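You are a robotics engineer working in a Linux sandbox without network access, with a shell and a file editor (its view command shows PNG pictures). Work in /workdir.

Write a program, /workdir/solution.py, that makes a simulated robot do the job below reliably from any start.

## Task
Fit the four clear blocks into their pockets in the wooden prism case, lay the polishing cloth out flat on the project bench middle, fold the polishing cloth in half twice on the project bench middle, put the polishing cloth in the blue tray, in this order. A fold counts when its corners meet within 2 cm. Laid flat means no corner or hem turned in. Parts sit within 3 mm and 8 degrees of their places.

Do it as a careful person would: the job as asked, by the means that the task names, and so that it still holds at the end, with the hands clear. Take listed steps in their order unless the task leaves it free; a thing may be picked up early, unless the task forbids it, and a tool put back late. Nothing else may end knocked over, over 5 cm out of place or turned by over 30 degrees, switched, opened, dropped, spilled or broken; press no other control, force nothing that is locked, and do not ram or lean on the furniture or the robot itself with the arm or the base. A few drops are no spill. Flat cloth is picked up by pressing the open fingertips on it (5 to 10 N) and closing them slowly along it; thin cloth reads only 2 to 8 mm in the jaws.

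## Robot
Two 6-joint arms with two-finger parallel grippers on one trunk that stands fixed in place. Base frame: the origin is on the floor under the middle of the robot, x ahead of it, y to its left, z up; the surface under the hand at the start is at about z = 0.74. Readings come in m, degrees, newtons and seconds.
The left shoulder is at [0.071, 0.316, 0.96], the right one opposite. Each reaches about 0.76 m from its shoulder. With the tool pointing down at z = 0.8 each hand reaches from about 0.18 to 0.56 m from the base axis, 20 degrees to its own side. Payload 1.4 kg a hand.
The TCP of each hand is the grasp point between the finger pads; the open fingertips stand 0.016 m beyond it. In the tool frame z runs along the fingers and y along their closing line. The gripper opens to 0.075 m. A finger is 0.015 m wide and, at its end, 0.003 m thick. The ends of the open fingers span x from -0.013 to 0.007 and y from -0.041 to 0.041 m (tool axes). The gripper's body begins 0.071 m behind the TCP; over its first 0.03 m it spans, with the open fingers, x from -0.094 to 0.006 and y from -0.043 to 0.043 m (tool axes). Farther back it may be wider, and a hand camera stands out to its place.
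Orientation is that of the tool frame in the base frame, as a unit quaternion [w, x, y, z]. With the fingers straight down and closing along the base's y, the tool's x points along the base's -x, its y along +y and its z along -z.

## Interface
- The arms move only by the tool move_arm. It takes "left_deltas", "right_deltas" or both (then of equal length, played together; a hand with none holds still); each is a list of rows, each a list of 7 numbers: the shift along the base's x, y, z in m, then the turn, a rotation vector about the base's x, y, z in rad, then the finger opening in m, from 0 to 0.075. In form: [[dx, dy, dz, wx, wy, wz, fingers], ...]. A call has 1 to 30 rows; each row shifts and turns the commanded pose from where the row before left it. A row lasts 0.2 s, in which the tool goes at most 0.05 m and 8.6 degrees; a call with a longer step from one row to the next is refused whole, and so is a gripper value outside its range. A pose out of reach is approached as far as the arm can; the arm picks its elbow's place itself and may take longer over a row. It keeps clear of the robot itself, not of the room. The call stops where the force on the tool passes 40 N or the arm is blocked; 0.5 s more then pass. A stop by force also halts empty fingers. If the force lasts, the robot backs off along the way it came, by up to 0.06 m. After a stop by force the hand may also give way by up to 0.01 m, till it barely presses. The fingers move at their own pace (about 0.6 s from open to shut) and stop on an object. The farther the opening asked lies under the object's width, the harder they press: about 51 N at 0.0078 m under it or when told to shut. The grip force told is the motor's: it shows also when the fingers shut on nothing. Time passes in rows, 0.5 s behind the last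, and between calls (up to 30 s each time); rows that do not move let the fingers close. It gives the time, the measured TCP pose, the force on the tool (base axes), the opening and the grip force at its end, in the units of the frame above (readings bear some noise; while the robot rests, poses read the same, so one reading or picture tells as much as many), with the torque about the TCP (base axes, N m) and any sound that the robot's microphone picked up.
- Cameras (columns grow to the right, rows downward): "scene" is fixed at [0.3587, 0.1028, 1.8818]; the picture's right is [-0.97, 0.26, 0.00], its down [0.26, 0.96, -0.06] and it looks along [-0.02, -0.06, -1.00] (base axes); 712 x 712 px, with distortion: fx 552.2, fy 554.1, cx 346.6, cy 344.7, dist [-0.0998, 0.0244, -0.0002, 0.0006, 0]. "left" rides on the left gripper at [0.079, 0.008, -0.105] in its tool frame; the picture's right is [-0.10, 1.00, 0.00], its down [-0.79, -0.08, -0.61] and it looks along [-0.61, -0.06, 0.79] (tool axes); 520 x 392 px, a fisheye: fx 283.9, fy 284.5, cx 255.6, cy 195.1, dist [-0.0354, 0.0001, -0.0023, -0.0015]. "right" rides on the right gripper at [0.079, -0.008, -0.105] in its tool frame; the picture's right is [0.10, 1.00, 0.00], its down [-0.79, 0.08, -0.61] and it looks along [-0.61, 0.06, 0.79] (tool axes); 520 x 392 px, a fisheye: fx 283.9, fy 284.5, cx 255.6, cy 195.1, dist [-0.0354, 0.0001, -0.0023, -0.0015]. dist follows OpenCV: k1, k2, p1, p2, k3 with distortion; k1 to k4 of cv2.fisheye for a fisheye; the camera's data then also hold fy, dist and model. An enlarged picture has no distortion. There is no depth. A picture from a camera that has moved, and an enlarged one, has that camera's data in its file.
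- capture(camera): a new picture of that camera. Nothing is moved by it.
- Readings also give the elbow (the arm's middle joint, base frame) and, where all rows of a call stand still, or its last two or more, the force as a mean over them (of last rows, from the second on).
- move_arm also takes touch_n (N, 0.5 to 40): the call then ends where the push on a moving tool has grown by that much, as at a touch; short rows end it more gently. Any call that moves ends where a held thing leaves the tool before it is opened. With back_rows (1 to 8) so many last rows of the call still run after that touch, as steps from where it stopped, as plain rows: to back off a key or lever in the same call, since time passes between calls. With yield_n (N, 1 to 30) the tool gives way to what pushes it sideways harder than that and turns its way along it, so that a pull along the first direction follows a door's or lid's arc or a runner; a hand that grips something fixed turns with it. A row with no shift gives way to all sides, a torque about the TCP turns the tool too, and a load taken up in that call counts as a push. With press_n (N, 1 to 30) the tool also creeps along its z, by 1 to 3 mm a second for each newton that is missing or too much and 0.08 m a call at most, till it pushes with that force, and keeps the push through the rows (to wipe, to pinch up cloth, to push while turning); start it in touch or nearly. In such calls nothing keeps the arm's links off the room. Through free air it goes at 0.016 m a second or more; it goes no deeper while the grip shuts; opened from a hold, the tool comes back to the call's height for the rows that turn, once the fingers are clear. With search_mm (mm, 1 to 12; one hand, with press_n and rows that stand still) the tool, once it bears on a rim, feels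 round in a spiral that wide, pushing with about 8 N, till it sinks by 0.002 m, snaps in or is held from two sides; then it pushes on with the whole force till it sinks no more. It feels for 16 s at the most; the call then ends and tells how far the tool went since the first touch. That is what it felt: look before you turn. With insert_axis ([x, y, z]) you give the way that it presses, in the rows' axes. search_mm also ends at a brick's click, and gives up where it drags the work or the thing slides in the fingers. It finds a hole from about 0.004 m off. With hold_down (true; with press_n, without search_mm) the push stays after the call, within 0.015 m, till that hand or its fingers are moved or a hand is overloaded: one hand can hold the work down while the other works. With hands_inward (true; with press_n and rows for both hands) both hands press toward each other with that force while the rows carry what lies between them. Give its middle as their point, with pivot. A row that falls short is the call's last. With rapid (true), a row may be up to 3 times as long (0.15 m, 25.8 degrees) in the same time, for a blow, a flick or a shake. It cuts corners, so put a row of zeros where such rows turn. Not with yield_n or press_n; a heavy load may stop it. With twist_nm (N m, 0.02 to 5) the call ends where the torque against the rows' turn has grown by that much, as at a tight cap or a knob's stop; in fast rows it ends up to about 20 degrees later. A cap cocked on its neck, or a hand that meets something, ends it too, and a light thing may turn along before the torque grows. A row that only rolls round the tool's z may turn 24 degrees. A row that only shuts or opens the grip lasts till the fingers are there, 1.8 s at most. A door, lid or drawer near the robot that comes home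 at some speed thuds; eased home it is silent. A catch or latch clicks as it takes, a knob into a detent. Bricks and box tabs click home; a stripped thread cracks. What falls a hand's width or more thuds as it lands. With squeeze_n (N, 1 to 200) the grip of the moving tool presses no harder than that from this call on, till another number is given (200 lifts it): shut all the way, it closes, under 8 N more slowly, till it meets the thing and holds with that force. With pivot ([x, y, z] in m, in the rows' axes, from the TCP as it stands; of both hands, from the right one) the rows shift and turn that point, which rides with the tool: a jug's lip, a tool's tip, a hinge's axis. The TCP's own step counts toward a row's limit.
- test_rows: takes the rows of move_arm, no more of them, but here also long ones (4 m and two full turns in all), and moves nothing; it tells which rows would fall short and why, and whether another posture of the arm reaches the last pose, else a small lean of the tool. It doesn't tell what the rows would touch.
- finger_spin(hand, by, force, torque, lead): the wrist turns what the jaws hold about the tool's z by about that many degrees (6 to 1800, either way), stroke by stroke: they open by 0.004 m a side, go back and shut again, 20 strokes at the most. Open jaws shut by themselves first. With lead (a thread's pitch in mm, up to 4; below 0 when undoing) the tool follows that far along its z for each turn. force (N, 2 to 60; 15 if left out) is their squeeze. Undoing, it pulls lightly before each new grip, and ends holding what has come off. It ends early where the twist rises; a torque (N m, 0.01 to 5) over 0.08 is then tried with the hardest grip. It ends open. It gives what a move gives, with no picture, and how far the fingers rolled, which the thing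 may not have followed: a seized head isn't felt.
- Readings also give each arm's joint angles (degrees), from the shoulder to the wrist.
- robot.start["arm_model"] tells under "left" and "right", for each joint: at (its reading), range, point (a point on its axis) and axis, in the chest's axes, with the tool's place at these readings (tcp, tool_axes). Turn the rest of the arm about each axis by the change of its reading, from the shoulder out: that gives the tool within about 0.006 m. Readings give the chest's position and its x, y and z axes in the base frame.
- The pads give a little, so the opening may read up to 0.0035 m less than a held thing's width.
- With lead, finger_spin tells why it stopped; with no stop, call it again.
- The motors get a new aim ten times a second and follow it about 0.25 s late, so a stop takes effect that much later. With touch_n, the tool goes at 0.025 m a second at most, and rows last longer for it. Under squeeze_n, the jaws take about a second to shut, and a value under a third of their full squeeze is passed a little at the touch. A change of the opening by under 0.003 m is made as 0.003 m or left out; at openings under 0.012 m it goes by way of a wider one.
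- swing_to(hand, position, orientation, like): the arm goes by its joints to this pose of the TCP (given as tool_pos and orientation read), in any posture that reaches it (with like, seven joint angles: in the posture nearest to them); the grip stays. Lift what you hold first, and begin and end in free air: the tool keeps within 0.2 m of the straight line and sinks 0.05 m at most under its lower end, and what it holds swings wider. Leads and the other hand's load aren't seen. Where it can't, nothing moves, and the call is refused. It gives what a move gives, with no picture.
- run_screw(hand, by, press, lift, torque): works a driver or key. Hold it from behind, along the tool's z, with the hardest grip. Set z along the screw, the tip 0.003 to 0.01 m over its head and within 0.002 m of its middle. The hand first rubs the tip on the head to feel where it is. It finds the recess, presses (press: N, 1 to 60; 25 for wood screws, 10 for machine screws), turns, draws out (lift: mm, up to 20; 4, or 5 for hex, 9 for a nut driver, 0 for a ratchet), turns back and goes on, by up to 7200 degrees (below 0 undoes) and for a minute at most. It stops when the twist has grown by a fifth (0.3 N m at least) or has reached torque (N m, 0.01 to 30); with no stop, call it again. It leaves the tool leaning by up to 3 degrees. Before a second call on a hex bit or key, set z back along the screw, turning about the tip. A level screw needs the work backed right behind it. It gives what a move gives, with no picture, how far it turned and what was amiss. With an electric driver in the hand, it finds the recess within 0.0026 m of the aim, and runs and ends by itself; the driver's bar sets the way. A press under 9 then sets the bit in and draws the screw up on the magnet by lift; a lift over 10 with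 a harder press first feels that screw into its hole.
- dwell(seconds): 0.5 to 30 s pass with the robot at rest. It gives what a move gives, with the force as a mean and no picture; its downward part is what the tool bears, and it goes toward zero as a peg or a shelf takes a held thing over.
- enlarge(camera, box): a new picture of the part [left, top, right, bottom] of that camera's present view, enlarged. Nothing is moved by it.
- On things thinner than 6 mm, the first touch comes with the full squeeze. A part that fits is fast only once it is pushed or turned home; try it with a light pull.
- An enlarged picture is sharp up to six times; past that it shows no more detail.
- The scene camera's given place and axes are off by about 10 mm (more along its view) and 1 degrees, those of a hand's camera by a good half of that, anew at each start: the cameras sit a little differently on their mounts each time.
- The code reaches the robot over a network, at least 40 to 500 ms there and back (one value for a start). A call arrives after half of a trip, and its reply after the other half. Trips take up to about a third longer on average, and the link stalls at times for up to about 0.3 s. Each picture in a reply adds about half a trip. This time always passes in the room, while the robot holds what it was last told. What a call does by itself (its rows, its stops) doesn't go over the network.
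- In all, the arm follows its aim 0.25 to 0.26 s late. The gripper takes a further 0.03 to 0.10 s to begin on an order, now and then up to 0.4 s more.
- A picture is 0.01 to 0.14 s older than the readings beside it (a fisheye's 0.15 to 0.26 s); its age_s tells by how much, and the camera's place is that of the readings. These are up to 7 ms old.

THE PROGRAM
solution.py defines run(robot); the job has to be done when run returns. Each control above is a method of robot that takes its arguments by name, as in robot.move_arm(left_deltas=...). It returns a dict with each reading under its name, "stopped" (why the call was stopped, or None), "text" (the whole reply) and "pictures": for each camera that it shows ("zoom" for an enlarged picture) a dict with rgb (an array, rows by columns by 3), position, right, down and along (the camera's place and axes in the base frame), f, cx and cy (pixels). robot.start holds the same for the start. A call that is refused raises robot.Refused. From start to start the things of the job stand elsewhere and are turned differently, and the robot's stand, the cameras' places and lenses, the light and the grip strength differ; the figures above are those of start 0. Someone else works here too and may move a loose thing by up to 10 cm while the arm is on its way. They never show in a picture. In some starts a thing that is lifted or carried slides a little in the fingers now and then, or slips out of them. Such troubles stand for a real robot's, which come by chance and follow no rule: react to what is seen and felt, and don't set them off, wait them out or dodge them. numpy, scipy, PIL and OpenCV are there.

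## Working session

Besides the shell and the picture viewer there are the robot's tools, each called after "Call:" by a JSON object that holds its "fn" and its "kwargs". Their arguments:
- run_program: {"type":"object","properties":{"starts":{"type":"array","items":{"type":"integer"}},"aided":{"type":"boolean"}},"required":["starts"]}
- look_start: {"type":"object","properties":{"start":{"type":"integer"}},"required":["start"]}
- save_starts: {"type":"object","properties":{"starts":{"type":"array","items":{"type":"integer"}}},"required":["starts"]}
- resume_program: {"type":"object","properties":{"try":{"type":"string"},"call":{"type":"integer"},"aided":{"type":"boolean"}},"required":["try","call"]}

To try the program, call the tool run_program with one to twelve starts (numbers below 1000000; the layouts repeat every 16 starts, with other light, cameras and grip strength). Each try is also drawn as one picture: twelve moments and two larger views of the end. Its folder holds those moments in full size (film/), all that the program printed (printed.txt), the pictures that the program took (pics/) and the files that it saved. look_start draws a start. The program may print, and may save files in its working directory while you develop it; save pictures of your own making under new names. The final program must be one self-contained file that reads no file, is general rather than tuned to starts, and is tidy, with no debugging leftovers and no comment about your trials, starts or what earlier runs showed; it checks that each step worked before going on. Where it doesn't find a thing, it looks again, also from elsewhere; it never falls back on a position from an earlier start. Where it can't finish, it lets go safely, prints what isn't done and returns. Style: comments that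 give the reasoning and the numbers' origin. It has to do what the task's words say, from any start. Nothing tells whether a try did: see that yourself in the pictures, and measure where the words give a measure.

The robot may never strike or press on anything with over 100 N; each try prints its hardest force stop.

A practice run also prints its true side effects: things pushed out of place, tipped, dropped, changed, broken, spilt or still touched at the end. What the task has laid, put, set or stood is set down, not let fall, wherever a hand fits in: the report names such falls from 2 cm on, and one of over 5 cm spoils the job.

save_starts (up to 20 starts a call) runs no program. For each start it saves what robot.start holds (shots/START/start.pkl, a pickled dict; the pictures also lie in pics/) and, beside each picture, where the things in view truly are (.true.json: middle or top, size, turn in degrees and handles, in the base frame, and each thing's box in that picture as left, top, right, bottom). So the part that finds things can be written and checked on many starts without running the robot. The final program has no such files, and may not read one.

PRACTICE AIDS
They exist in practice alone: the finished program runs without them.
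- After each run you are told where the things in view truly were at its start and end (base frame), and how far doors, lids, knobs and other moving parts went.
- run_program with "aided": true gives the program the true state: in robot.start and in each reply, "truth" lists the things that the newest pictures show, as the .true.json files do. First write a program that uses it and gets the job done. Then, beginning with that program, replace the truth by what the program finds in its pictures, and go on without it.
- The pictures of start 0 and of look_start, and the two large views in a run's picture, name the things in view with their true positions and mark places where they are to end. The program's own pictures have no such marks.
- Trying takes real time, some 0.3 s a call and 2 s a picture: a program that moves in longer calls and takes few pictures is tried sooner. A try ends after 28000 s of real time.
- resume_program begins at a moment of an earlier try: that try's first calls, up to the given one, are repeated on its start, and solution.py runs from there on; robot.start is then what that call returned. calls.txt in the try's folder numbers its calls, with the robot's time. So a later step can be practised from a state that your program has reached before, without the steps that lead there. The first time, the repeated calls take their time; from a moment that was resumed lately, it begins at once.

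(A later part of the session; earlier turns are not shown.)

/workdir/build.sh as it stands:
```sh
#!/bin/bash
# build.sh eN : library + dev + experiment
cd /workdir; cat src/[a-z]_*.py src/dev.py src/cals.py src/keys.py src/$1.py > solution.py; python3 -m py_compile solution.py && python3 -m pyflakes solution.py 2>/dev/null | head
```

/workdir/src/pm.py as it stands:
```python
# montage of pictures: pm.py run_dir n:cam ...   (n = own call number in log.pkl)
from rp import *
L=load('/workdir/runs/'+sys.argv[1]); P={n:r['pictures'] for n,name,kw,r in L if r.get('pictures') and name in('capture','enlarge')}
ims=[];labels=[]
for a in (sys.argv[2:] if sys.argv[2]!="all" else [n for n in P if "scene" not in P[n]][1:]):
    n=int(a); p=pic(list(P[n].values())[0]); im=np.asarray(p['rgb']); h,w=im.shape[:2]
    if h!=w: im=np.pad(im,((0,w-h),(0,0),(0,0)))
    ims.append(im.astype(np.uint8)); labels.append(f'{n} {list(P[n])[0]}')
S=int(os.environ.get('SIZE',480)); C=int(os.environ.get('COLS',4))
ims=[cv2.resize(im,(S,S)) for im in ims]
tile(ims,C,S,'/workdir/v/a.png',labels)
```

```bash
cd /workdir; cat src/a_geom.py src/b_motion.py
```

```text
import functools
import itertools
import math
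import re
from collections import namedtuple

import cv2
import numpy as np
from scipy import linalg, ndimage
from scipy.optimize import least_squares, linear_sum_assignment, minimize
from scipy.spatial.distance import cdist
from scipy.spatial.transform import Rotation

# ---------------------------------------------------------------------------
# Geometry. Poses are 4 x 4 matrices; lengths are in m and angles in rad.
# ---------------------------------------------------------------------------

DEG = math.pi / 180
EX, EY, EZ = np.eye(3)
BENCH_Z = 0.74        # the bench's top, from the robot's description
TIP = 0.016           # the fingertips stand this far beyond the TCP
OPEN = 0.075          # the widest opening of a gripper


def vec(*values):
    return np.array(values, float)


def unit(v):
    return v / (np.linalg.norm(v) + 1e-12)


def cross2(a, b):
    return a[..., 0] * b[..., 1] - a[..., 1] * b[..., 0]


def heading(v):
    return np.arctan2(v[1], v[0])


def along(angle):
    """The level unit vector with this heading."""
    return vec(math.cos(angle), math.sin(angle), 0.0)


def wrap(angle, period=2 * math.pi):
    return (angle + period / 2) % period - period / 2


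def turn(rotvec):
    return cv2.Rodrigues(np.asarray(rotvec, float))[0]


def rotvec_of(R):
    return Rotation.from_matrix(R).as_rotvec()


def pose(R=None, p=(0, 0, 0)):
    T = np.eye(4)
    if R is not None:
        T[:3, :3] = R
    T[:3, 3] = p
    return T


def inverse(T):
    return pose(T[:3, :3].T, -T[:3, :3].T @ T[:3, 3])


def apply(T, points):
    return np.asarray(points) @ T[:3, :3].T + T[:3, 3]


def shifted(T, shift):
    return pose(T[:3, :3], T[:3, 3] + shift)


def raised(T, dz):
    return shifted(T, EZ * dz)


def nudged(T, x):
    """T turned by x[3:] about its own origin and shifted by x[:3] (outer axes)."""
    return pose(turn(x[3:6]) @ T[:3, :3], T[:3, 3] + x[:3])


def gap(A, B):
    """The six numbers for which nudged(A, gap) is B."""
    return np.r_[B[:3, 3] - A[:3, 3], rotvec_of(B[:3, :3] @ A[:3, :3].T)]


def level_pose(x, y, z, yaw):
    return pose(turn(EZ * yaw), (x, y, z))


def tool_axes(facing, lean=0.0):
    """Fingers down, the hand's camera looking toward the heading `facing`, the jaws
    closing across it. `lean` swings the fingertips forward, about the closing line."""
    return turn(EZ * facing) @ turn(EY * (math.pi - lean))


# ---------------------------------------------------------------------------
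# The arm. The numbers are robot.start["arm_model"] of the left arm, turned back
# to zero readings, in the base frame; the right arm is its mirror image.
# ---------------------------------------------------------------------------

JOINT_POINTS = np.array([[0.06, 0.3, 0.96], [0.08, 0.3, 0.96], [0.08, 0.3, 1.224],
                         [0.02, 0.3, 1.469], [0.02, 0.3, 1.543], [0.02, 0.3, 1.543]])
JOINT_AXES = np.array([-EZ, EY, EY, EY, -EX, EY])
TOOL_AT_ZERO = pose(np.array([[1.0, 0, 0], [0, 0, -1], [0, 1, 0]]), (0.064, 0.1337, 1.543))
JOINT_LOW = vec(-148, -88, 2, -88, 2, -118) * DEG
JOINT_HIGH = vec(173, 118, 175, 88, 178, 118) * DEG
MIRROR = np.diag([1.0, -1.0, 1.0, 1.0])


def link_frames(q):
    """How far each link of the left arm is carried from its place at zero readings."""
    frames, T = [], np.eye(4)
    for angle, point, axis in zip(q, JOINT_POINTS, JOINT_AXES):
        R = turn(axis * angle)
        T = T @ pose(R, point - R @ point)
        frames.append(T)
    return frames


def forward(side, q):
    T = link_frames(q)[-1] @ TOOL_AT_ZERO
    return T if side == "left" else MIRROR @ T @ MIRROR


def joints_for(side, T):
    """The elbow-up joint angles for a tool pose, limits aside; too far off, the arm is straight."""
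    if side == "right":
        T = MIRROR @ T @ MIRROR
    wrist = apply(T, apply(inverse(TOOL_AT_ZERO), JOINT_POINTS[5])) - JOINT_POINTS[0]
    azimuth = heading(wrist)
    R = turn(-EZ * azimuth) @ T[:3, :3]
    q5 = math.acos(np.clip(-R[1, 2], -1, 1))
    pitch = math.atan2(R[0, 2], R[2, 2]) % (2 * math.pi)
    upper, fore, crank, last = 0.264, math.hypot(0.06, 0.245), math.atan2(0.06, 0.245), 0.074
    r = math.hypot(wrist[0], wrist[1]) - 0.02 - last * math.sin(pitch)
    z = wrist[2] - last * math.cos(pitch)
    cosine = np.clip((r * r + z * z - upper ** 2 - fore ** 2) / (2 * upper * fore), -1, 1)
    bend = math.acos(cosine)
    q2 = math.atan2(r, z) - math.atan2(fore * math.sin(bend), upper + fore * cosine)
    rest = turn(EX * q5) @ turn(-EY * pitch) @ R @ TOOL_AT_ZERO[:3, :3].T
    return vec(-azimuth, q2, bend + crank, pitch - q2 - bend - crank, q5,
               math.atan2(rest[0, 2], rest[0, 0]))


def spare(q):
    """By how much the tightest joint stays inside its range (< 0: out of reach).
    The elbow counts from 25 degrees, as the arm is stretched straight at 14."""
    return min((q - JOINT_LOW).min(), (JOINT_HIGH - q).min(), q[2] - 25 * DEG)


def box_points(low, high, counts):
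    grid = np.meshgrid(*[np.linspace(a, b, n) for a, b, n in zip(low, high, counts)])
    return np.stack(grid, -1).reshape(-1, 3)


# A finger's corners (tool axes, y from its inner face): a wedge, measured in the hand's pictures.
FINGER = np.array([[0.006, 0, TIP], [0.006, 0.003, TIP], [-0.001, 0, TIP], [-0.001, 0.003, TIP],
                   [0.006, 0, -0.06], [0.006, 0.028, -0.06], [-0.055, 0, -0.06], [-0.055, 0.02, -0.06]])
# The hand behind its fingers (tool axes): the jaws' rail and body, the wrist, and the camera.
HAND_BODY = np.r_[box_points((-0.05, -0.055, -0.075), (0.008, 0.055, -0.06), (3, 5, 2)),
                  box_points((-0.094, -0.043, -0.21), (0.006, 0.043, -0.071), (4, 3, 4)),
                  box_points((0.06, -0.028, -0.13), (0.1, 0.028, -0.092), (2, 3, 2))]


def fingers_at(opening):
    return [(FINGER + EY * opening / 2) * vec(1, side, 1) for side in (1, -1)]


def finger_points(opening):
    """Points along the fingers' edges, closest together toward the tips."""
    shares = vec(0, 0.06, 0.13, 0.22, 0.33, 0.48, 0.7, 1)[:, None, None]
    return np.concatenate([(finger[:4] + (finger[4:] - finger[:4]) * shares).reshape(-1, 3)
                           for finger in fingers_at(opening)])


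HAND_OUTLINE = np.r_[HAND_BODY, finger_points(0.04)[::3]]


def distance_to_line(points, a, b):
    """From each point to the straight piece a-b."""
    share = np.clip((points - a) @ (b - a) / ((b - a) @ (b - a) + 1e-12), 0, 1)
    return np.linalg.norm(points - a - share[..., None] * (b - a), axis=-1)


def self_clearance(q):
    """How far the hand stays off the upper arm, the shoulder, the camera mast and the plate that
    carries the shoulders, beyond the margins at which test_rows begins to object."""
    frames = link_frames(q)
    points = apply(frames[-1] @ TOOL_AT_ZERO, HAND_OUTLINE)
    x, y, z = points.T
    upper_arm = apply(frames[0], JOINT_POINTS[1]), apply(frames[1], JOINT_POINTS[2])
    return min(distance_to_line(points, *upper_arm).min() - 0.058,
               distance_to_line(points, JOINT_POINTS[0] - 0.08 * EZ, JOINT_POINTS[0]).min() - 0.078,
               np.hypot(x, y).min() - 0.09,
               np.max([x - 0.18, np.abs(y) - 0.45, 0.78 - z, z - 0.846], 0).min())


# ---------------------------------------------------------------------------
# Pictures
# ---------------------------------------------------------------------------

class View:
    """A picture with its lens. `given` is the camera pose that came with it (x right,
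    y down, z along); `T` is the best knowledge of where the camera truly was."""

    def __init__(self, picture):
        self.rgb = picture["rgb"]
        self.size = vec(self.rgb.shape[1], self.rgb.shape[0])
        self.f = vec(picture["f"], picture.get("fy", picture["f"]))
        self.centre = vec(picture["cx"], picture["cy"])
        self.model = picture.get("model")
        self.dist = np.array(picture.get("dist", np.zeros(5)), float)
        u, _, vt = np.linalg.svd(np.array([picture["right"], picture["down"], picture["along"]]).T)
        self.given = pose(u @ vt, picture["position"])
        self.T = self.given
        self.blind = None     # a mask of the pixels that the hand itself covers

    def pixels_of(self, local):
        """Pixels of points in the camera's own frame."""
        k, xy, z = self.dist, local[..., :2], local[..., 2:]
        if self.model == "fisheye":
            r = np.linalg.norm(xy, axis=-1, keepdims=True) + 1e-12
            a = np.arctan2(r, z)
            a2 = np.minimum(a * a, 2.0)
            xy = xy / r * a * (1 + a2 * (k[0] + a2 * (k[1] + a2 * (k[2] + a2 * k[3]))))
        else:
            xy = xy / np.maximum(z, 1e-4)
            if self.model:
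                x, y = xy[..., 0], xy[..., 1]
                r2 = np.minimum(x * x + y * y, 2.0)
                gain = 1 + r2 * (k[0] + r2 * (k[1] + r2 * k[4]))
                xy = np.stack([x * gain + 2 * k[2] * x * y + k[3] * (r2 + 2 * x * x),
                               y * gain + 2 * k[3] * x * y + k[2] * (r2 + 2 * y * y)], -1)
        return xy * self.f + self.centre

    def project(self, points):
        return self.pixels_of(apply(inverse(self.T), points))

    def rays(self, pixels):
        """Unit directions (base axes) in which these pixels look."""
        pixels = np.asarray(pixels, float)
        xy = ((pixels - self.centre) / self.f).reshape(-1, 1, 2)
        if self.model == "fisheye":
            xy = cv2.fisheye.undistortPoints(xy, np.eye(3), self.dist)
        elif self.model:
            xy = cv2.undistortPoints(xy, np.eye(3), self.dist)
        d = np.c_[xy.reshape(-1, 2), np.ones(len(xy))] @ self.T[:3, :3].T
        return (d / np.linalg.norm(d, axis=1, keepdims=True)).reshape(pixels.shape[:-1] + (3,))

    def on_level(self, pixels, z):
        """Where these pixels' rays meet the level plane at height z."""
        d = self.rays(pixels)
        return self.T[:3, 3] + d * ((z - self.T[2, 3]) / np.minimum(d[..., 2:], -1e-3))

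    def shows(self, pixels, margin=2):
        return np.all((pixels >= margin) & (pixels <= self.size - 1 - margin), axis=-1)

    def hidden(self, pixels):
        if self.blind is None:
            return np.zeros(pixels.shape[:-1], bool)
        cells = np.clip(np.round(pixels), 0, self.size - 1).astype(int)
        return self.blind[cells[..., 1], cells[..., 0]] > 0


def sample(image, pixels):
    """Bilinear values of an image at an array of pixel places."""
    flat = np.ascontiguousarray(pixels, np.float32).reshape(-1, pixels.shape[-2], 2)
    values = cv2.remap(image, flat, None, cv2.INTER_LINEAR, borderMode=cv2.BORDER_REPLICATE)
    return values.reshape(pixels.shape[:-1] + image.shape[2:])


# ---------------------------------------------------------------------------
# Moving the arms
# ---------------------------------------------------------------------------

class Trouble(Exception):
    """A step that cannot be finished."""


# Where the camera sits on the left tool, from the robot's description.
CAMERA_AXES = np.array([[-0.0975, 0.9952, 0.0], [-0.7869, -0.0771, -0.6122], [-0.6093, -0.0597, 0.7907]])
CAMERA_MOUNT = pose(Rotation.from_matrix(CAMERA_AXES.T).as_matrix(), (0.0793, 0.0077, -0.1046))
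# Measured on this kind of arm, joint by joint: friction leaves the motor this far short of its
# command, and the gears' play leaves the link this far short of the motor.
STICKING = vec(0.22, 0.8, 0.48, 0.35, 0.34, 0.35) * DEG
GEAR_PLAY = vec(0.145, 0.055, 0.0, 0.0, 0.07, 0.03) * DEG
LAG = STICKING + GEAR_PLAY
STIFFNESS = vec(80, 80, 80, 10, 10, 10)     # N m for each rad that a joint is held off its command


class Hand:
    """One arm. `at` is where its tool truly is, `aim` where it was last sent. Each joint's command
    runs ahead of the aim by `lead`, in the way that the joint moves, to make up for its lag."""

    def __init__(self, side, reply):
        self.side = side
        self.sign = 1 if side == "left" else -1
        self.shoulder = JOINT_POINTS[0] * vec(1, self.sign, 1)
        self.mount = CAMERA_MOUNT if side == "left" else MIRROR @ CAMERA_MOUNT @ np.diag([-1.0, 1, 1, 1])
        self.drawn_mount = self.mount
        self.lens = View(reply["pictures"][side])
        self.base = np.eye(4)       # how the arm as a whole is out of place, and each joint's zero
        self.offsets = np.zeros(6)
        self.gear_side = np.zeros(6)
        self.lead = np.zeros(6)
        self.motors = None
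        self.grip = OPEN
        self.read(reply)
        self.command = self.aim = self.reading

    def read(self, reply):
        w, x, y, z = reply[self.side + "_orientation"]
        self.reading = pose(Rotation.from_quat([x, y, z, w]).as_matrix(), reply[self.side + "_tool_pos"])
        self.opening = reply[self.side + "_opening"]
        self.force = np.array(reply.get(self.side + "_mean force", reply[self.side + "_force"]), float)
        motors = joints_for(self.side, self.reading)
        if self.motors is not None:
            self.gear_side = np.clip(self.gear_side + (motors - self.motors) / (0.13 * DEG), -1, 1)
        self.motors = motors

    @property
    def links(self):
        """The joint angles, but for the offsets that calibration finds."""
        return self.motors - GEAR_PLAY * self.gear_side

    @property
    def at(self):
        return self.pose_at(self.links)

    def pose_at(self, q):
        return self.base @ forward(self.side, q + self.offsets)

    def joints(self, T):
        return joints_for(self.side, inverse(self.base) @ T) - self.offsets

    def own_view(self, picture):
        """A picture just taken by this hand's camera, with the fingers and their rail masked."""
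        view = View(picture)
        view.T, view.links = self.at @ self.mount, self.links
        view.blind = np.zeros(view.rgb.shape[:2], np.uint8)
        rail = np.array([[x, y, -0.056] for x in (0.006, -0.03) for y in np.linspace(-0.065, 0.065, 7)])
        for part in fingers_at(self.opening) + [np.r_[rail, rail - 0.05 * EZ]]:
            padded = (part[:, None] + 0.0012 * np.r_[np.eye(3), -np.eye(3)]).reshape(-1, 3)
            pixels = np.clip(view.project(apply(self.at, padded)), -2e4, 2e4)
            cv2.fillConvexPoly(view.blind, cv2.convexHull(np.round(pixels).astype(np.int32)), 1)
        view.blind[ndimage.binary_dilation(view.rgb.max(2) == 0, iterations=3)] = 1      # the lens's black corners
        return view

    def reaches(self, *poses, margin=2 * DEG):
        return all(spare(q) >= margin and self_clearance(q) > 0 for q in map(self.joints, poses))

    def bulk(self, T):
        """The hand and forearm at T, as the middles and radii of balls that cover them."""
        frames = link_frames(self.joints(T))
        elbow, wrist, palm = (apply(frames[i], JOINT_POINTS[i + 1]) * vec(1, self.sign, 1) for i in (1, 2, 3))
        return (np.r_[apply(T, HAND_OUTLINE), np.linspace(elbow, wrist, 6), [palm]],
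                np.r_[np.full(len(HAND_OUTLINE), 0.008), np.full(7, 0.05)])

    def pressing(self, T, newtons):
        """The aim at which fingertips that rest on the bench at T press straight down, without sliding."""
        q = self.joints(T)
        heights = vec(*(apply(self.pose_at(q + 1e-4 * e), TIP * EZ)[2] for e in np.eye(6)))
        return self.pose_at(q - newtons * (heights - apply(T, TIP * EZ)[2]) / 1e-4 / STIFFNESS)

    def next_command(self, T):
        """Takes T as the new aim. A joint's lead changes sides within about 0.15 degrees of travel."""
        q = self.joints(T)
        travel = q - self.joints(self.aim)
        limit = np.maximum(LAG, np.abs(self.lead) - np.abs(travel) / 4)
        self.lead = np.clip(self.lead + travel * LAG / (0.075 * DEG), -limit, limit)
        self.aim = T
        return forward(self.side, np.clip(q + self.lead, JOINT_LOW, JOINT_HIGH))

    def trim_lead(self):
        """Sets the leads so that the joints that are still off their aim move onto it."""
        error = self.joints(self.aim) - self.links
        way = np.sign(error)
        wanted = way * np.maximum(0.85 * LAG, way * (self.lead + 0.85 * error))
        self.lead = np.where(np.abs(error) > vec(0.025, 0.03, 0.04, 0.07, 0.07, 0.12) * DEG, wanted, self.lead)


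def space_between(first, second):
    return (cdist(first[0], second[0]) - first[1][:, None] - second[1]).min()


def between(A, B, share):
    return nudged(A, gap(A, B) * share)


def rows_needed(A, B, speed):
    """Rows last 0.2 s and may hold 0.05 m and 8.6 degrees; some of that is left for the lead."""
    step = gap(A, B)
    return max(1, math.ceil(max(np.linalg.norm(step[:3]) / min(0.2 * speed, 0.04),
                                np.linalg.norm(step[3:]) / (7 * DEG)) - 1e-6))


def line(A, B, speed=0.2, rows=None):
    rows = rows or rows_needed(A, B, speed)
    return [between(A, B, (i + 1) / rows) for i in range(rows)]


def sweep(hand, A, B, speed=0.2):
    """A way from A to B that turns the wrist as the joints allow. The TCP swings round the shoulder;
    where that leaves the reach it follows the joints' own arc, but never goes lower."""
    qa, qb = hand.joints(A), hand.joints(B)
    shoulder = hand.shoulder * vec(1, 1, 0)
    a, b = (vec(np.linalg.norm(p[:2]), heading(p), p[2]) for p in (A[:3, 3] - shoulder, B[:3, 3] - shoulder))
    rows = rows_needed(A, B, speed)
    while True:
        shares = np.arange(1, rows + 1)[:, None] / rows
        arc = [hand.pose_at(q) for q in qa + (qb - qa) * shares]
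        way = [pose(T[:3, :3], shoulder + along(azimuth) * radius + EZ * z)
               for T, (radius, azimuth, z) in zip(arc, a + (b - a) * shares)]
        if min(spare(hand.joints(T)) for T in way) < min(DEG, spare(qa), spare(qb)) - 1e-6:
            way = [raised(T, max(0, S[2, 3] - T[2, 3])) for T, S in zip(arc, way)]
        if all(rows_needed(P, Q, speed) == 1 for P, Q in zip([A] + way, way)) or rows > 150:
            return way
        rows += 1 + rows // 8


def eased(start, way):
    """The way with its last row drawn out over three, so that the arm does not swing past."""
    before = way[-2] if len(way) > 1 else start
    return way[:-1] + [between(before, way[-1], share) for share in (0.62, 0.9, 1.0)]


class Rig:
    """The robot, moved and seen in true base coordinates as far as they are known."""

    def __init__(self, robot):
        self.robot = robot
        self.left, self.right = Hand("left", robot.start), Hand("right", robot.start)
        self.hands = (self.left, self.right)
        self.scene = View(robot.start["pictures"]["scene"])

    def note(self, reply):
        for hand in self.hands:
            hand.read(reply)
        return reply

    def play(self, ways, grips=None, **options):
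        """Moves hands through lists of true poses, one a row. `grips` gives a hand one opening,
        or one for each row. Returns why the move was stopped, or None."""
        count = max(len(way) for way in ways.values())
        grips = {hand: np.clip(np.broadcast_to((grips or {}).get(hand, hand.grip), count), 0, OPEN) for hand in ways}
        done = 0
        while done < count:
            deltas, passed = {hand.side + "_deltas": [] for hand in ways}, {hand: [] for hand in ways}
            for i in range(done, done + math.ceil((count - done) / math.ceil((count - done) / 30))):
                for hand, way in ways.items():
                    step = gap(hand.command, hand.next_command(way[min(i, len(way) - 1)]))
                    step /= max(1, np.linalg.norm(step[:3]) / 0.0495, np.linalg.norm(step[3:]) / (8.5 * DEG))
                    hand.command, hand.grip = nudged(hand.command, step), float(grips[hand][i])
                    deltas[hand.side + "_deltas"].append([float(v) for v in step] + [hand.grip])
                    passed[hand].append((hand.command, hand.aim, hand.lead, hand.grip))
                done = i + 1
            reply = self.note(self.robot.move_arm(**deltas, **options))
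            short = re.search(r"(left|right) hand out of reach.*?row (\d+)", reply["text"])
            if reply["stopped"] or short:
                for hand in ways:
                    if short:       # the row that fell short was the call's last
                        hand.command, hand.aim, hand.lead, hand.grip = passed[hand][int(short[2]) - 1]
                    if not short or short[1] == hand.side:
                        hand.command, hand.aim, hand.lead = hand.reading, hand.at, np.zeros(6)
                return reply["stopped"] or "out of reach"
        return None

    def move(self, hand, *poses, speed=0.2, grip=None, **options):
        """Straight moves through the poses."""
        way = []
        for T in poses:
            way += line(way[-1] if way else hand.aim, T, speed)
        return self.play({hand: eased(hand.aim, way)}, None if grip is None else {hand: grip}, **options)

    def home_in(self, hand, *poses, speed=0.06):
        """Moves through poses that lie along one way. While the joints keep their directions they keep
        their errors too, so what is missed at each pose is allowed for at the next. Gives that miss."""
        miss = np.zeros(3)
        for T in poses:
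            if self.move(hand, shifted(T, -miss), speed=speed):
                break
            miss = np.clip(gap(hand.aim, hand.at)[:3], -0.004, 0.004)
        return miss

    def settle(self, *hands, within=0.001, tries=3):
        """Works off what friction has left of the last move."""
        for _ in range(tries):
            errors = {hand: gap(hand.at, hand.aim) for hand in hands}
            off = [hand for hand, e in errors.items()
                   if np.linalg.norm(e[:3]) > within or np.linalg.norm(e[3:]) > within * 12]
            if not off:
                return
            for hand in off:
                hand.trim_lead()
            self.play({hand: [hand.aim] * 2 for hand in off})

    def set_grip(self, hand, opening, rows=1, **options):
        return self.play({hand: [hand.aim] * rows}, {hand: np.linspace(hand.grip, opening, rows + 1)[1:]}, **options)

    def allows(self, hand, way):
        """Asks the robot whether the hand can go through this way from where it is."""
        stride = max(3, math.ceil(len(way) / 28))
        marks = [hand.command] + [forward(hand.side, hand.joints(T)) for T in way[::-1][::stride][::-1]]
        rows = [[float(v) for v in gap(A, B)] + [hand.grip] for A, B in zip(marks, marks[1:])]
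        try:
            return "fall short" not in self.robot.test_rows(**{hand.side + "_deltas": rows})["text"]
        except self.robot.Refused:
            return False

    def reset_command(self, hand):
        """Pressing leaves the command somewhere unknown; swing_to, in free air, sets it outright."""
        x, y, z, w = Rotation.from_matrix(hand.reading[:3, :3]).as_quat()
        hand.command, hand.aim, hand.lead = hand.reading, hand.at, np.zeros(6)
        self.note(self.robot.swing_to(hand=hand.side, position=hand.command[:3, 3].tolist(),
                                      orientation=[float(v) for v in (w, x, y, z)]))

    def look(self, hand=None, points=None):
        """A new picture by a hand's camera, or by the scene camera; enlarged round any points given."""
        camera, lens = (hand.side, hand.lens) if hand else ("scene", self.scene)
        if points is None:
            picture = self.robot.capture(camera=camera)["pictures"][camera]
        else:
            pixels = lens.pixels_of(apply(inverse(hand.at @ hand.mount if hand else lens.T), points))
            low, high = pixels.min(0), pixels.max(0)
            half = np.clip((high - low).max() / 2, lens.size[0] / 14, lens.size[1] / 2 - 1)
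            middle = np.clip((low + high) / 2, half, lens.size - 1 - half)
            box = [int(round(v)) for v in np.r_[middle - half, middle + half]]
            picture = self.robot.enlarge(camera=camera, box=box)["pictures"]["zoom"]
        if hand:
            return hand.own_view(picture)
        view = View(picture)
        view.T = self.scene.T
        return view
```

```bash
cd /workdir; cat src/h_setup.py src/e_room.py; cat src/dev.py; cat src/e38b.py
```

```text
# ---------------------------------------------------------------------------
# Getting to know the place
# ---------------------------------------------------------------------------

CASE = CaseShape()
CLOTH_RED = 0.21      # the cloth's redness is 0.43 over the bench's, the sheen on its folds' 0.25, the board's 0.13
THING_NAMES = {CASE: "case", TRAY: "tray", BOARD: "board"}


def blobs_in(mask, least, step):
    """The mask's separate parts of at least this area (m2), the largest first."""
    labels, count = ndimage.label(mask)
    areas = np.bincount(labels.ravel())[1:] * step ** 2
    return [labels == i + 1 for i in np.argsort(-areas) if areas[i] >= least]


def hull_of(points):
    """The anticlockwise convex outline of level points, without its finest corners."""
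    hull = cv2.convexHull(np.asarray(points[:, :2], np.float32))
    return cv2.approxPolyDP(hull, 0.002, True)[:, 0].astype(float)


class Place:
    """The robot at its bench: travel through free air, and what the scene camera tells."""

    def __init__(self, rig):
        self.rig = rig
        front, left = find_bench_corner(rig.scene)
        self.room = Room(front, left - 0.04)        # before calibration the wall may be 4 cm nearer

    def travel(self, hand, T, grip=None):
        """Takes a hand to T through free air; says whether it got there."""
        way = free_way(self.room, hand, hand.aim, T)
        return self.rig.play({hand: way}, None if grip is None else {hand: grip}) is None

    def park(self, board_in_view=False):
        """Takes both hands to their resting poses, the right one first if the left is to turn inward."""
        goals = {hand: resting_pose(hand, board_in_view and hand is self.rig.left) for hand in self.rig.hands[::-1]}
        for attempt in range(3):
            ways = {hand: free_way(self.room, hand, hand.aim, T) for hand, T in goals.items()
                    if np.linalg.norm(gap(hand.aim, T)[:3]) > 0.03}
            if attempt or board_in_view:
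                for hand, way in ways.items():
                    self.rig.play({hand: way})
            elif ways:
                self.rig.play(ways)

    def bench_map(self, view, z=BENCH_Z + 0.02):
        """The bench within the arms' reach, as a map, with its log colours less the bare bench's."""
        room = self.room
        plan = Plan(view, (room.front - 0.04, room.left - 1.2), (room.front + 0.66, room.left), 0.002, z)
        logs = np.log(cv2.GaussianBlur(plan.rgb, (0, 0), 1) + 8)
        plan.bare = np.median(logs[plan.seen & (plan.xy[..., 0] > room.front + 0.03)], 0)
        plan.logs = logs - plan.bare
        return plan

    def find(self, shape, view=None):
        """The case, tray or board by the scene camera: its pose and an enlarged view, or None."""
        view, room = view or self.rig.look(), self.room
        yaws = np.arange(0, {CASE: 360, TRAY: 90, BOARD: 180}[shape], 6) * DEG
        roughs = search_for(view, shape, (room.front - 0.08, room.left - 1.25), (room.front + 0.66, room.left + 0.04), yaws)
        T = max((fit_shape(shape, rough, [view], (0.01, 0.006, 0.004), LEVEL) for rough in roughs[:3]), key=lambda fit: fit[1])[0]
        zoom = self.rig.look(None, ball(T[:3, 3], shape.radius + 0.025))
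        T, share = sight(zoom, shape, T, 0.02)
        log('find', THING_NAMES[shape], T[:3, 3], yaw_of(T) / DEG, share)
        return (T, zoom) if share > 0.4 else None

    def enter(self, shape, T):
        """Notes where the case, tray or board stands."""
        T = level_pose(*T[:2, 3], BENCH_Z, yaw_of(T))
        self.room.things[THING_NAMES[shape]] = (CASE.box if shape is CASE else shape, T)
        return T

    def pose_of(self, shape):
        return self.room.things[THING_NAMES[shape]][1]

    def study(self, shape, visits):
        """Sightings of a thing for the calibration; `visits` lists (hand, how many views, from how far).
        They are taken again if the thing was moved meanwhile."""
        found = self.find(shape) or self.find(shape)
        for _ in range(3):
            if not found:
                break
            T, view = found
            sightings = [(None, view, shape, inverse(view.T) @ T)]
            T = self.enter(shape, T)
            for hand, count, distances in visits:
                poses = viewpoints_round(self.room, hand, T[:3, 3], distances)
                for outlook in spread_out(hand, poses, count) if poses else []:
                    self.travel(hand, outlook)
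                    view = self.rig.look(hand)
                    seen, share = sight(view, shape, T, 0.06)
                    if share > 0.6:
                        sightings.append((hand, view, shape, inverse(view.T) @ seen))
                self.park()
            found = self.find(shape)
            if found and np.linalg.norm((found[0] - T)[:2, 3]) < 0.003:
                return sightings
        raise Trouble(f"the {THING_NAMES[shape]} can't be made out")

    def get_ready(self):
        rig, sightings = self.rig, []
        self.park()
        for shape, visits in ((TRAY, [(rig.right, 6, (0.3, 0.38)), (rig.left, 3, (0.32, 0.42))]),
                              (CASE, [(rig.left, 7, (0.24, 0.3))])):
            sightings += self.study(shape, visits)
            things = {shape: self.pose_of(shape) for _, _, shape, _ in sightings}
            errors = calibrate(rig, things, sightings)
            log('calibrated', len(sightings), (errors * 1e3).round(1))
            for thing, T in things.items():
                self.enter(thing, T)
            self.room.front, self.room.left = find_bench_corner(rig.look())

    def survey(self):
        """With the arms out of the way, notes all that stands on the bench. Gives the bench's map."""
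        self.park(board_in_view=True)
        view, things = self.rig.look(), self.room.things
        for shape, name in THING_NAMES.items():
            if name in things and fit_shape(shape, things[name][1], [view], (0.003,), LEVEL * 1e-4)[1] > 0.55:
                continue        # it is where it was
            found = self.find(shape, view)
            if found:
                self.enter(shape, found[0])
        plan = self.bench_map(view)
        red, green, blue = plan.logs.transpose(2, 0, 1)
        plan.taken = plan.covered(apply(self.pose_of(TRAY), at_height(widened(TRAY.outline, 0.006), 0)))
        case = plan.covered(apply(self.pose_of(CASE), at_height(widened(CASE.box.outline, 0.006), 0)))
        x, y = (plan.xy - (self.room.front, self.room.left)).transpose(2, 0, 1)
        grey = ndimage.binary_closing(red < -0.22, iterations=3)
        # The cloth is far redder than the bench, and the shirt beside the wall far bluer.
        # The grey tub stands in the far right corner, and goes on where the shelves hide it.
        for name, mask, height, onward in (("cloth", red - green > CLOTH_RED, 0.075, 0), ("shirt", blue - red > 0.55, 0.09, 0),
                                           ("tub", grey & (abs(x - 0.41) < 0.08) & (abs(y + 0.97) < 0.17), 0.13, 0.15)):
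            things.pop(name, None)
            for blob in blobs_in(ndimage.binary_opening(mask & ~plan.taken & ~case, iterations=2), 0.001, plan.step)[:1]:
                outline = hull_of(np.r_[plan.xy[blob], plan.xy[blob] + (onward, 0)])
                things[name] = Prism(outline - outline.mean(0), 0, height), level_pose(*outline.mean(0), BENCH_Z, 0)
                plan.taken |= ndimage.binary_dilation(plan.covered(outline), iterations=5)
        return plan


# ---------------------------------------------------------------------------
# Keeping clear of the room
# ---------------------------------------------------------------------------

class Room:
    """The bench, the wall at its left end, and what stands on the bench, as prisms by name."""

    def __init__(self, front, left):
        self.front, self.left = front, left
        self.things = {}

    def clearance(self, points, ignore=(), bench=True):
        """How far the nearest of the points stays from all that (3 cm counts as far)."""
        shelf = np.maximum(self.front + 0.48 - points[:, 0], BENCH_Z + 0.51 - points[:, 2]).min()
        least = min(0.03, shelf, self.left - 0.01 - points[:, 1].max(), points[:, 2].min() - BENCH_Z if bench else 1)
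        low, high = points.min(0) - 0.03, points.max(0) + 0.03
        for name, (prism, T) in self.things.items():
            if name not in ignore and np.all(np.abs(T[:2, 3] - (low + high)[:2] / 2) < (high - low)[:2] / 2 + prism.radius):
                least = min(least, prism.distance(apply(inverse(T), points)).min())
        return least

    def within(self, name, point):
        """How far a point lies inside a thing's outline, seen from above (below 0: outside)."""
        if name not in self.things:
            return -1.0
        prism, T = self.things[name]
        return -outside_by(prism.outline, apply(inverse(T), point))

    def body_clearance(self, hand, T):
        """The same for the hand's body and camera, and for the wrist, which is 9 cm thick."""
        frames = link_frames(hand.joints(T))
        wrist = np.array([apply(frames[2], JOINT_POINTS[3]), apply(frames[3], JOINT_POINTS[4])]) * vec(1, hand.sign, 1)
        return self.clearance(np.r_[apply(T, HAND_BODY), wrist + 0.045 * EY, wrist - 0.045 * EZ])

    def in_free_air(self, T):
        """Whether the whole hand is a hand's width over the bench, and off the wall."""
        points = apply(T, np.concatenate([HAND_BODY] + fingers_at(OPEN)))
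        return points[:, 2].min() > BENCH_Z + 0.095 and points[:, 1].max() < self.left - 0.04


def resting_pose(hand, inward=False):
    """Close to the trunk, where the arm hides nothing in the bench's middle and is out of the other's
    way. Turned inward, the left arm uncovers the board too."""
    side = -hand.sign if inward else hand.sign
    return pose(tool_axes(side * (75 if side < 0 else 55) * DEG), (0.13, hand.shoulder[1] + side * 0.21, 0.98))


def drawn_in(hand, T):
    """T brought up to the height of free travel and, if far out, nearer to the shoulder."""
    out = (T[:3, 3] - hand.shoulder) * vec(1, 1, 0)
    return pose(tool_axes(heading(out), 10 * DEG), hand.shoulder + unit(out) * np.clip(np.linalg.norm(out), 0.28, 0.4) - 0.03 * EZ)


def free_way(room, hand, A, B):
    """A way through free air from A to B: direct if that is clear, else by way of high poses near the shoulder."""
    def margins(poses):
        points = np.concatenate([apply(T, HAND_BODY) for T in poses])
        return vec(min(points[:, 2].min() - BENCH_Z - 0.105, 0), min(room.left - 0.037 - points[:, 1].max(), 0),
                   min(room.clearance(apply(T, HAND_OUTLINE), room.things.keys() - {"tub"}, bench=False) for T in poses))

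    for stops in ([B], [drawn_in(hand, A), B], [drawn_in(hand, B), B], [pose(tool_axes(-20 * DEG), hand.shoulder + vec(0.28, -0.08, 0)), B]):
        way = []
        for T in stops:
            way += sweep(hand, way[-1] if way else A, T)
        if np.all(margins(way) > margins([A, B]) - vec(0.01, 0.003, 0.005)):
            break
    return eased(A, way)


def viewpoints_round(room, hand, target, distances):
    """Tool poses in free air from which the hand's camera sees the target."""
    poses = []
    for facing in heading(target - hand.shoulder) + np.arange(-100, 101, 25) * DEG:
        for lean in vec(-35, -15, 5, 25) * DEG:
            for roll in vec(-15, 0, 15) * DEG:
                for distance in distances:
                    T = viewpoint(hand, target, distance, tool_axes(facing, lean) @ turn(EX * roll))
                    if room.in_free_air(T) and hand.reaches(T, margin=5 * DEG):
                        poses.append(T)
    return poses

# ---- development only
import pickle as _pk, time as _tm
class Rec:
    """wraps the robot; logs all replies"""
    def __init__(s, robot):
        s.r=robot; s.start=robot.start; s.Refused=robot.Refused; s.n=0; s.f=open('log.pkl','wb'); s.truth={}
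        s.keep('start',{},robot.start); s.t0=_tm.time()
    def keep(s,name,kw,r):
        for t in r.get('truth',[]): s.truth[t['name']]=t
        d={k:v for k,v in r.items() if k!='pictures'}
        d['pictures']={c:{a:b for a,b in p.items() if a!='rgb'} for c,p in r.get('pictures',{}).items()}
        _pk.dump((s.n,name,kw,d),s.f); s.f.flush()
    def note(s,_n,**kw):
        _pk.dump((s.n,'note:'+_n,kw,{}),s.f); s.f.flush()
    def __getattr__(s,name):
        f=getattr(s.r,name)
        def g(**kw):
            r=f(**kw); s.n+=1; s.last=r; s.keep(name,kw,r); return r
        return g
np.set_printoptions(precision=4,suppress=True,linewidth=170)
_LOG=[None]
def log(*a):
    if _LOG[0] is None: _LOG[0]=open('log.txt','w')
    print(*a,file=_LOG[0]); _LOG[0].flush()
S6=vec(1e3,1e3,1e3,57.3,57.3,57.3)
def szoom(rig,c,half):
    u=rig.scene.project(vec(*c)); k=half*rig.scene.f[0]/np.linalg.norm(rig.scene.T[:3,3]-vec(*c))
    return rig.robot.enlarge(camera='scene',box=[int(v) for v in np.clip(np.r_[u-k,u+k],0,711)])
def quick(robot):
    """Rig and Place with a stored calibration (or a new one); also after a resume. -> robot,rig,place,start number"""
    resumed='scene' not in robot.start.get('pictures',{}) or robot.start.get('t',0)>0
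    class Shim:
        def __getattr__(s,n): return getattr(robot,n)
    shim=Shim()
    if resumed:
        st=dict(robot.dwell(seconds=0.5)); st['pictures']={c:robot.capture(camera=c)['pictures'][c] for c in ('scene','left','right')}; shim.start=st
    rb=Rec(shim); rig=Rig(rb)
    if resumed:
        for h in rig.hands:
            h.grip=0.0 if h.opening<0.008 else h.opening
            rig.reset_command(h)
    place=Place(rig); key=tuple(np.round(rb.start['pictures']['scene']['position'],3).tolist())
    if key in CALS:
        s,hands,scene,corner=CALS[key]
        for h,c in zip(rig.hands,hands):
            q=h.joints(h.aim); h.base,h.offsets,h.mount=[np.array(a) for a in c]; h.aim=h.pose_at(q)
        rig.scene.T=np.array(scene)
        place.room.front,place.room.left=corner or find_bench_corner(rig.look())
    else:
        s=KEYS.get(key); place.get_ready()
    rb.note('cal',hands=[(h.base,h.offsets,h.mount) for h in rig.hands],scene=rig.scene.T,front=place.room.front,left=place.room.left)
    return rb,rig,place,s
def truth_log(rig,tag,lie=None):
    t=rig.robot.truth.get('polishing cloth')
    extra=''
    if lie is not None:
        q,flaw=lie.quadrangle(); extra=f'share {lie.share:.2f} quad {(side_lengths(q)*1e3).round()} flaw {flaw*1e3:.0f}'
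    if t:
        C=np.array(t['own_corners']); D=cdist(C,C)*1e3
        extra+=f" open {t['lies_open']} top {t['top_z']} mid {C.mean(0)[:2].round(3)} d01,23,12,03,02,13 {np.array([D[0,1],D[2,3],D[1,2],D[0,3],D[0,2],D[1,3]]).round()}"
        if tag in('hang','fold1','turned','fold2','tray','shoved'): extra+=f' C {((C-C.mean(0))*1e3).round().astype(int).tolist()}'
    log(rig.robot.n,'==',tag,extra,[h.opening for h in rig.hands] if tag=='hang' else '')
def fold_log(rig,tag,poses):
    rig.look(rig.right); C=np.array(rig.robot.truth['polishing cloth']['own_corners']); D=cdist(C,C)*1e3
    P=[fingertip(T) for T in poses.values()]; a=heading(P[1]-P[0]); R=np.array([along(a-math.pi/2),along(a),EZ]); o=(P[0]+P[1])/2*vec(1,1,0)+EZ*BENCH_Z
    log('   ',rig.robot.n,tag,[h.opening for h in poses],((C-o)@R.T*1e3).round().astype(int).tolist(),np.array([D[0,1],D[2,3],D[1,2],D[0,3],D[0,2],D[1,3]]).round())

class Z(ClothJob):
    def true_corners(self, picture=True):
        if picture: self.rig.look(self.right)
        return np.array(self.rig.robot.truth['polishing cloth']['own_corners']) + self.offset

    def zlog(self, tag, picture=True):
        C = self.true_corners(picture); D = cdist(C, C) * 1e3; m = C.mean(0) * vec(1, 1, 0) + BENCH_Z * EZ
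        log('   ', self.rig.robot.n, tag, [h.opening for h in (self.right, self.left)], (m[:2] * 1e3).round(), ((C - m) * 1e3).round().astype(int).tolist(),
            np.array([D[0,1],D[2,3],D[1,2],D[0,3],D[0,2],D[1,3]]).round(), 'top', self.rig.robot.truth['polishing cloth']['top_z'])
        return C

    def begin(self, tag):
        self.tag = tag; lie = self.look()
        C = np.array(self.rig.robot.truth['polishing cloth']['own_corners'])
        q = lie.quadrangle()[0]
        self.offset = at_height([(q[cdist(C[:, :2], q).argmin(1)] - C[:, :2]).mean(0)], 0)[0]; log('offset', self.offset)
        return lie

    def mfold(self, lie, pinch, lays, direction=105 * DEG, last_roll=None, spread=0.0):
        ends = halving_line(lie.quadrangle()[0], direction)
        self.facing_play = 8 * DEG
        def way(lay):
            st = self.fold_way(ends, pinch, lay)
            for k, s in enumerate(st[1:]):
                for h in s:
                    s[h] = s[h]._replace(tip=s[h].tip + along(s[h].facing) * h.sign * spread / 2)
            return st
        (strain, stations), chosen = min(((self.steady(way(lay)), lay) for lay in lays), key=lambda o: o[0][0])
        log(' fold', round(strain, 1), pinch, chosen, [(round(g.facing / DEG), round(g.lean / DEG)) for g in stations[0].values()])
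        poses = self.poses_for(stations[0])[1]
        self.rig.robot.note('pair', G=list(poses.values()))
        self.hover(poses, pinch.span)
        self.pinch(poses, pinch.force); fold_log(self.rig, 'up', poses)
        self.lead(*stations[1:4]); fold_log(self.rig, 'hang', {h: h.aim for h in poses})
        self.lead(*stations[4:]); fold_log(self.rig, 'down', {h: h.aim for h in poses})
        self.let_go(*poses, span=0.026)
        self.tag = 'fold2'
        return self.look()

    def landings(self, lie, pinch, y, plans, direction=105 * DEG, leans=(30, 35)):
        """plans: (name, way, [(x, z, roll)])"""
        ends = halving_line(lie.quadrangle()[0], direction); R, L = self.right, self.left
        middle, angle = (ends[0] + ends[1]) / 2, heading(ends[1] - ends[0]); span = np.linalg.norm(ends[1] - ends[0]) - 2 * pinch.inset
        def station(point, z, angle, roll):
            return {R: Goal(point + EZ * z - along(angle) * span / 2, angle, -roll * DEG, leans[0] * DEG), L: Goal(point + EZ * z + along(angle) * span / 2, angle + math.pi, roll * DEG, leans[1] * DEG)}
        self.facing_play = 8 * DEG
        poses = self.poses_for(station(middle, 0, angle, 0))[1]
        self.hover(poses, pinch.span)
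        self.pinch(poses, pinch.force); fold_log(self.rig, 'up', poses)
        for k in range(4):
            jammed = [h for h in poses if h.opening > 0.005]
            if not jammed: break
            for h in jammed:
                T = shifted(poses[h], poses[h][:3, 1] * (0.004, -0.004, 0, 0)[k] + EZ * 0.003); wide = (0.018, 0.018, 0.026, 0.034)[k]
                way = line(h.aim, T, rows=2) + [h.pressing(T, 3)] * 9
                self.rig.play({h: way}, {h: np.r_[0, 0, 0, wide, wide, wide, np.linspace(wide, 0, 4)[1:], 0, 0]})
                log('  reshut', h.side, h.opening)
                self.follow({h: line(h.aim, T, rows=2) + [raised(poses[h], 0.012)]})
            fold_log(self.rig, 'up again', poses)
        if R.opening > 0.005: return
        self.lead(station(middle, 0.07, angle, 0))
        for name, marks in plans:
            st = [station(vec(x, y, BENCH_Z), z, 90 * DEG, roll) for x, z, roll in marks]
            self.lead(*st); fold_log(self.rig, name, {h: h.aim for h in poses})
        self.let_go(*poses, span=0.026)
        self.tag = 'fold2'
        return self.look()

    def packet(self, lie):
        """corners: centre (near left), crease-1 ends (far left), stack (far right), crease-2 open end (near right)"""
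        q = at_height(lie.quadrangle()[0], BENCH_Z); m = q.mean(0)
        return [q[np.argmax((q - m) @ vec(a, b, 0))] for a, b in ((-1, 1), (1, 1), (1, -1), (-1, -1))]

    def stroke(self, hand, points, facing, opening=0.0, force=7, height=0.008, hold=False):
        self.facing_play = 10 * DEG
        strain, st = self.steady([{hand: Goal(p + EZ * height, facing)} for p in points])
        Ts = [self.poses_for(s)[1][hand] for s in st]
        self.rig.robot.note('pair', G=Ts)
        if fingertip(hand.aim)[2] > BENCH_Z + 0.1: self.hover({hand: Ts[0]}, opening)
        else: self.rig.play({hand: line(hand.aim, raised(Ts[0], 0.04), 0.15)}, {hand: opening})
        steps = [Ts[0]]
        for T in Ts[1:]: steps += line(steps[-1], T, 0.06)
        pressed = [hand.pressing(T, force) for T in steps]
        way = line(hand.aim, raised(Ts[0], 0.025), 0.15) + line(raised(Ts[0], 0.025), Ts[0], rows=3) + line(Ts[0], pressed[0], rows=3) + pressed[1:] + pressed[-1:]
        if not hold: way += line(steps[-1], raised(steps[-1], 0.04), rows=4)
        stop = self.rig.play({hand: way}, {hand: opening})
        log('  stroke', hand.side, round(strain, 1), stop)

    def duo(self, pinner, pin, pin_facing, pin_span, hand, strokes, tag, pin_force=7):
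        """strokes: (name, points, facing, opening, force, height)"""
        self.facing_play = 10 * DEG
        stations = [{pinner: Goal(pin + 0.008 * EZ, pin_facing), hand: Goal(p + EZ * h, facing)} for _, points, facing, _, _, h in strokes for p in points]
        strain, st = self.steady(stations)
        poses = [{h: tip_pose(g, g.facing, g.lean) for h, g in s.items()} for s in st]
        log('  duo', round(strain, 1), [(round(g.facing / DEG), round(g.lean / DEG)) for g in st[0].values()], space_between(*(h.bulk(T) for h, T in poses[0].items())))
        P = poses[0][pinner]
        self.hover(poses[0], pin_span)
        self.rig.play({pinner: line(pinner.aim, raised(P, 0.02), 0.15) + line(raised(P, 0.02), P, rows=2) + line(P, pinner.pressing(P, pin_force), rows=3)})
        for name, points, facing, opening, force, h in strokes:
            Ts, poses = [p[hand] for p in poses[:len(points)]], poses[len(points):]
            self.rig.robot.note('pair', G=Ts + [P])
            steps = [Ts[0]]
            for T in Ts[1:]: steps += line(steps[-1], T, 0.04)
            pressed = [hand.pressing(T, force) for T in steps]
            jaws = np.broadcast_to(opening, 2)
            way = line(hand.aim, raised(Ts[0], 0.025), 0.15) + line(raised(Ts[0], 0.025), Ts[0], rows=3) + line(Ts[0], pressed[0], rows=3)
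            stop = self.rig.play({hand: way}, {hand: jaws[0]})
            way = pressed[1:] + pressed[-1:] * 2
            if jaws[0] != jaws[1]: way = way + way[-1:] * 4
            stop2 = self.rig.play({hand: way}, {hand: np.linspace(*jaws, len(way))})
            log('  stroke', stop, stop2, (gap(steps[-1], hand.at) * S6).round(1), hand.force); self.zlog(name + ' in')
            if jaws[0] > jaws[1]: self.rig.set_grip(hand, jaws[0], rows=2)
            back = shifted(steps[-1], unit(points[0] - points[-1]) * 0.006 * (h < 0.004))
            self.rig.play({hand: [back] + line(back, raised(back, 0.04), rows=4)}); self.zlog(name)
        self.rig.play({h: line(h.aim, raised(h.aim, 0.08)) for h in (pinner, hand)}); self.zlog('free')

    def peer(self, hand, target, facing, lean=50, distance=0.2):
        T = viewpoint(hand, target, distance, tool_axes(facing * DEG, lean * DEG))
        low = apply(T, HAND_OUTLINE)[:, 2].min() - BENCH_Z
        T = raised(T, max(0, 0.03 - low)); log('  peer', hand.reaches(T), low)
        if hand.reaches(T):
            self.rig.play({hand: sweep(hand, hand.aim, raised(T, 0.06)) + line(raised(T, 0.06), T)}, {hand: OPEN})
            self.rig.look(hand)
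            self.rig.play({hand: line(T, raised(T, 0.08))})

def run(robot):
    robot,rig,place,s=quick(robot); job=Z(place); R,L=rig.right,rig.left
    try:
        place.park()
        lie=job.begin('turned')
        exec(ACT, globals(), locals())
    except Exception:
        import traceback; log(traceback.format_exc())
    log('end',robot.n,_tm.time()-robot.t0)
```

```bash
cd /workdir; cat mk.sh last.sh; ls runs | tail -12; cat runs/052_start0/log.txt 2>/dev/null | head -40; ls runs/052_start0 | head -20; cat src/cm.py | head -40
```

```text
#!/bin/bash
# mk.sh eN 'python line' : library + eNb.py + line
cd /workdir; (cat src/$1b.py; echo "$2") > src/$1.py; ./build.sh $1
#!/bin/bash
# log of the last run + montage of all its hand pictures and zooms
cd /workdir; date; d=$(ls -d runs/* | tail -1); cat $d/log.txt | cut -c1-250; cd src; COLS=${COLS:-5} SIZE=${SIZE:-390} python3 pm.py $(basename $d) ${@:-all}
046_start7
046_start9
047_start0
048_start1
049_start0
050_start0
051_start0
052_start0
053_start0
054_start0
055_start0
056_start0
4 == turned share 0.50 quad [173. 349. 174. 353.] flaw 4 open 0.49 top 0.755 mid [ 0.453 -0.04 ] d01,23,12,03,02,13 [ 13.  10. 345. 341. 351. 335.] C [[-173, -26, 8], [-166, -29, -3], [174, 28, -2], [164, 28, -1]] 
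offset [ 0.0086 -0.0002  0.    ]
 fold 0.8 Pinch(inset=0.017, span=0.054, force=24, least=0, most=1) Lay(middle=array([0.41, 0.05, 0.74]), heading=1.5707963267948966, way=1, roll=0.5585053606381855, run=0.24) [(99, 30), (279, 35)]
   miss [-0.9 -0.5 -2.4 -0.3  0.3 -0.1]
   miss [-3.5  1.  -0.8 -0.1  0.5  0.3]
  STOP pinch stopped in row 12 (left hand): the held thing left the tool; the commanded pose is now the measured one
   8 right shut [-4.6 -5.5 -7.4 -2.3  0.8 -0.8] F [-0.5  0.9 26.3] 0.0028 51.2 [99. 30.]
   8 left shut [-10.1   6.3  -8.4   2.4   2.8   0.5] F [-3.5 -0.1 32.6] 0.005 8.5 [-81.  35.]
   up [0.0028, 0.0023]
    10 up [0.0028, 0.0023] [[-163, -79, 12], [-157, -83, 1], [146, -90, 3], [129, -88, 4]] [ 13.  17. 303. 293. 310. 286.]
    12 hang [0.0028, 0.0023] [[-37, -76, 16], [-21, -67, 8], [13, -78, 12], [4, -81, 32]] [20. 22. 36. 44. 50. 37.]
    14 down [0.0028, 0.0023] [[128, -78, 1], [140, -68, 1], [149, -85, 1], [130, -85, 3]] [16. 19. 19.  7. 21. 20.]
20 == fold2 share 0.27 quad [184. 182. 181. 175.] flaw 13 open 0.26 top 0.763 mid [ 0.483 -0.032] d01,23,12,03,02,13 [18. 19. 20.  7. 23. 20.] C [[-10, 1, 0], [4, 12, 0], [12, -6, 0], [-7, -5, 2]] 
  peer True -0.01532973929837611
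  stroke left 0.0 None
    26 dab0.85 [0.0264, 0.0] [493. -28.] [[-10, 0, 1], [4, 11, 1], [12, -6, 1], [-7, -6, 3]] [17. 19. 19.  7. 23. 20.] top 0.762
  stroke left 0.0 None
    29 dab0.55 [0.0264, 0.0] [493. -28.] [[-10, 0, 1], [4, 11, 1], [12, -6, 1], [-7, -6, 3]] [17. 19. 19.  7. 23. 20.] top 0.762
  stroke left 0.0 None
    32 dab0.25 [0.0264, 0.0] [493. -28.] [[-10, 0, 1], [4, 11, 1], [12, -6, 1], [-7, -6, 3]] [17. 19. 19.  7. 23. 20.] top 0.762
35 == fold2 share 0.27 quad [174. 185. 183. 181.] flaw 12 open 0.27 top 0.762 mid [ 0.484 -0.028] d01,23,12,03,02,13 [17. 19. 19.  7. 23. 20.] C [[-10, 0, 0], [4, 11, 0], [13, -6, 0], [-7, -6, 2]] 
end 35 211.2418556213379
calls.txt
film
film.png
log.pkl
log.txt
pics
printed.txt
solution.py
# cloth montage: python3 cm.py run starts... -> rows of the 'lie' views as maps (x up, y left) with true corners
from rp import *
def lie_image(v,low,high,C=None,G=None,size=0.56,step=0.0012):
    c=(low+high)/2; plan=Plan(v,c-size/2,c+size/2,step,BENCH_Z+0.002); im=np.ascontiguousarray((plan.rgb*plan.seen[...,None]).astype(np.uint8).transpose(1,0,2)[::-1,::-1])
    def px(p): u=(np.asarray(p[:2])-plan.low)/step; return (int(im.shape[1]-1-u[1]),int(im.shape[0]-1-u[0]))
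    for i,p in enumerate(C if C is not None else []): cv2.circle(im,px(p),7,(0,255,0),1); cv2.putText(im,str(i),(px(p)[0]+8,px(p)[1]),0,.45,(0,120,0))
    for T in G or []:
        p=apply(T,vec(.003,0,TIP)); cv2.line(im,px(p+T[:3,1]*.015),px(p-T[:3,1]*.015),(0,0,255),2)
    return im
def lies_of(run):
    L,cal,rig,V,tr=replay_cal(run); out=[]
    for n,name,kw,r in L:
        if name=='note:lie': v=V[n]; out.append([v,kw['low'],kw['high'],np.array(v.truth['polishing cloth']['own_corners']) if 'polishing cloth' in v.truth else None,[],kw['tag']+f' #{n}'])
        if name=='note:pair' and out: out[-1][4]=out[-1][4]+list(kw['G'])
    return out
if __name__=='__main__':
    run=sys.argv[1]; ims=[]; labels=[]; rows=[]
    skip=int(os.environ.get('SKIP',0)); size=int(os.environ.get('SIZE',380))
    for s in sys.argv[2:]: rows.append([(lie_image(*o[:5]),f's{s} {o[5]}') for o in lies_of(f'/workdir/runs/{run}_start{s}')][skip:])
    cols=min(int(os.environ.get('COLS',5)),max(map(len,rows)))
    for r in rows:
        r=r+[(np.zeros((9,9,3),np.uint8),'')]*(-len(r)%cols if not os.environ.get('PACK') else 0); ims+=[a for a,b in r]; labels+=[b for a,b in r]
    tile(ims,cols,size,'/workdir/v/a.png',labels)
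```

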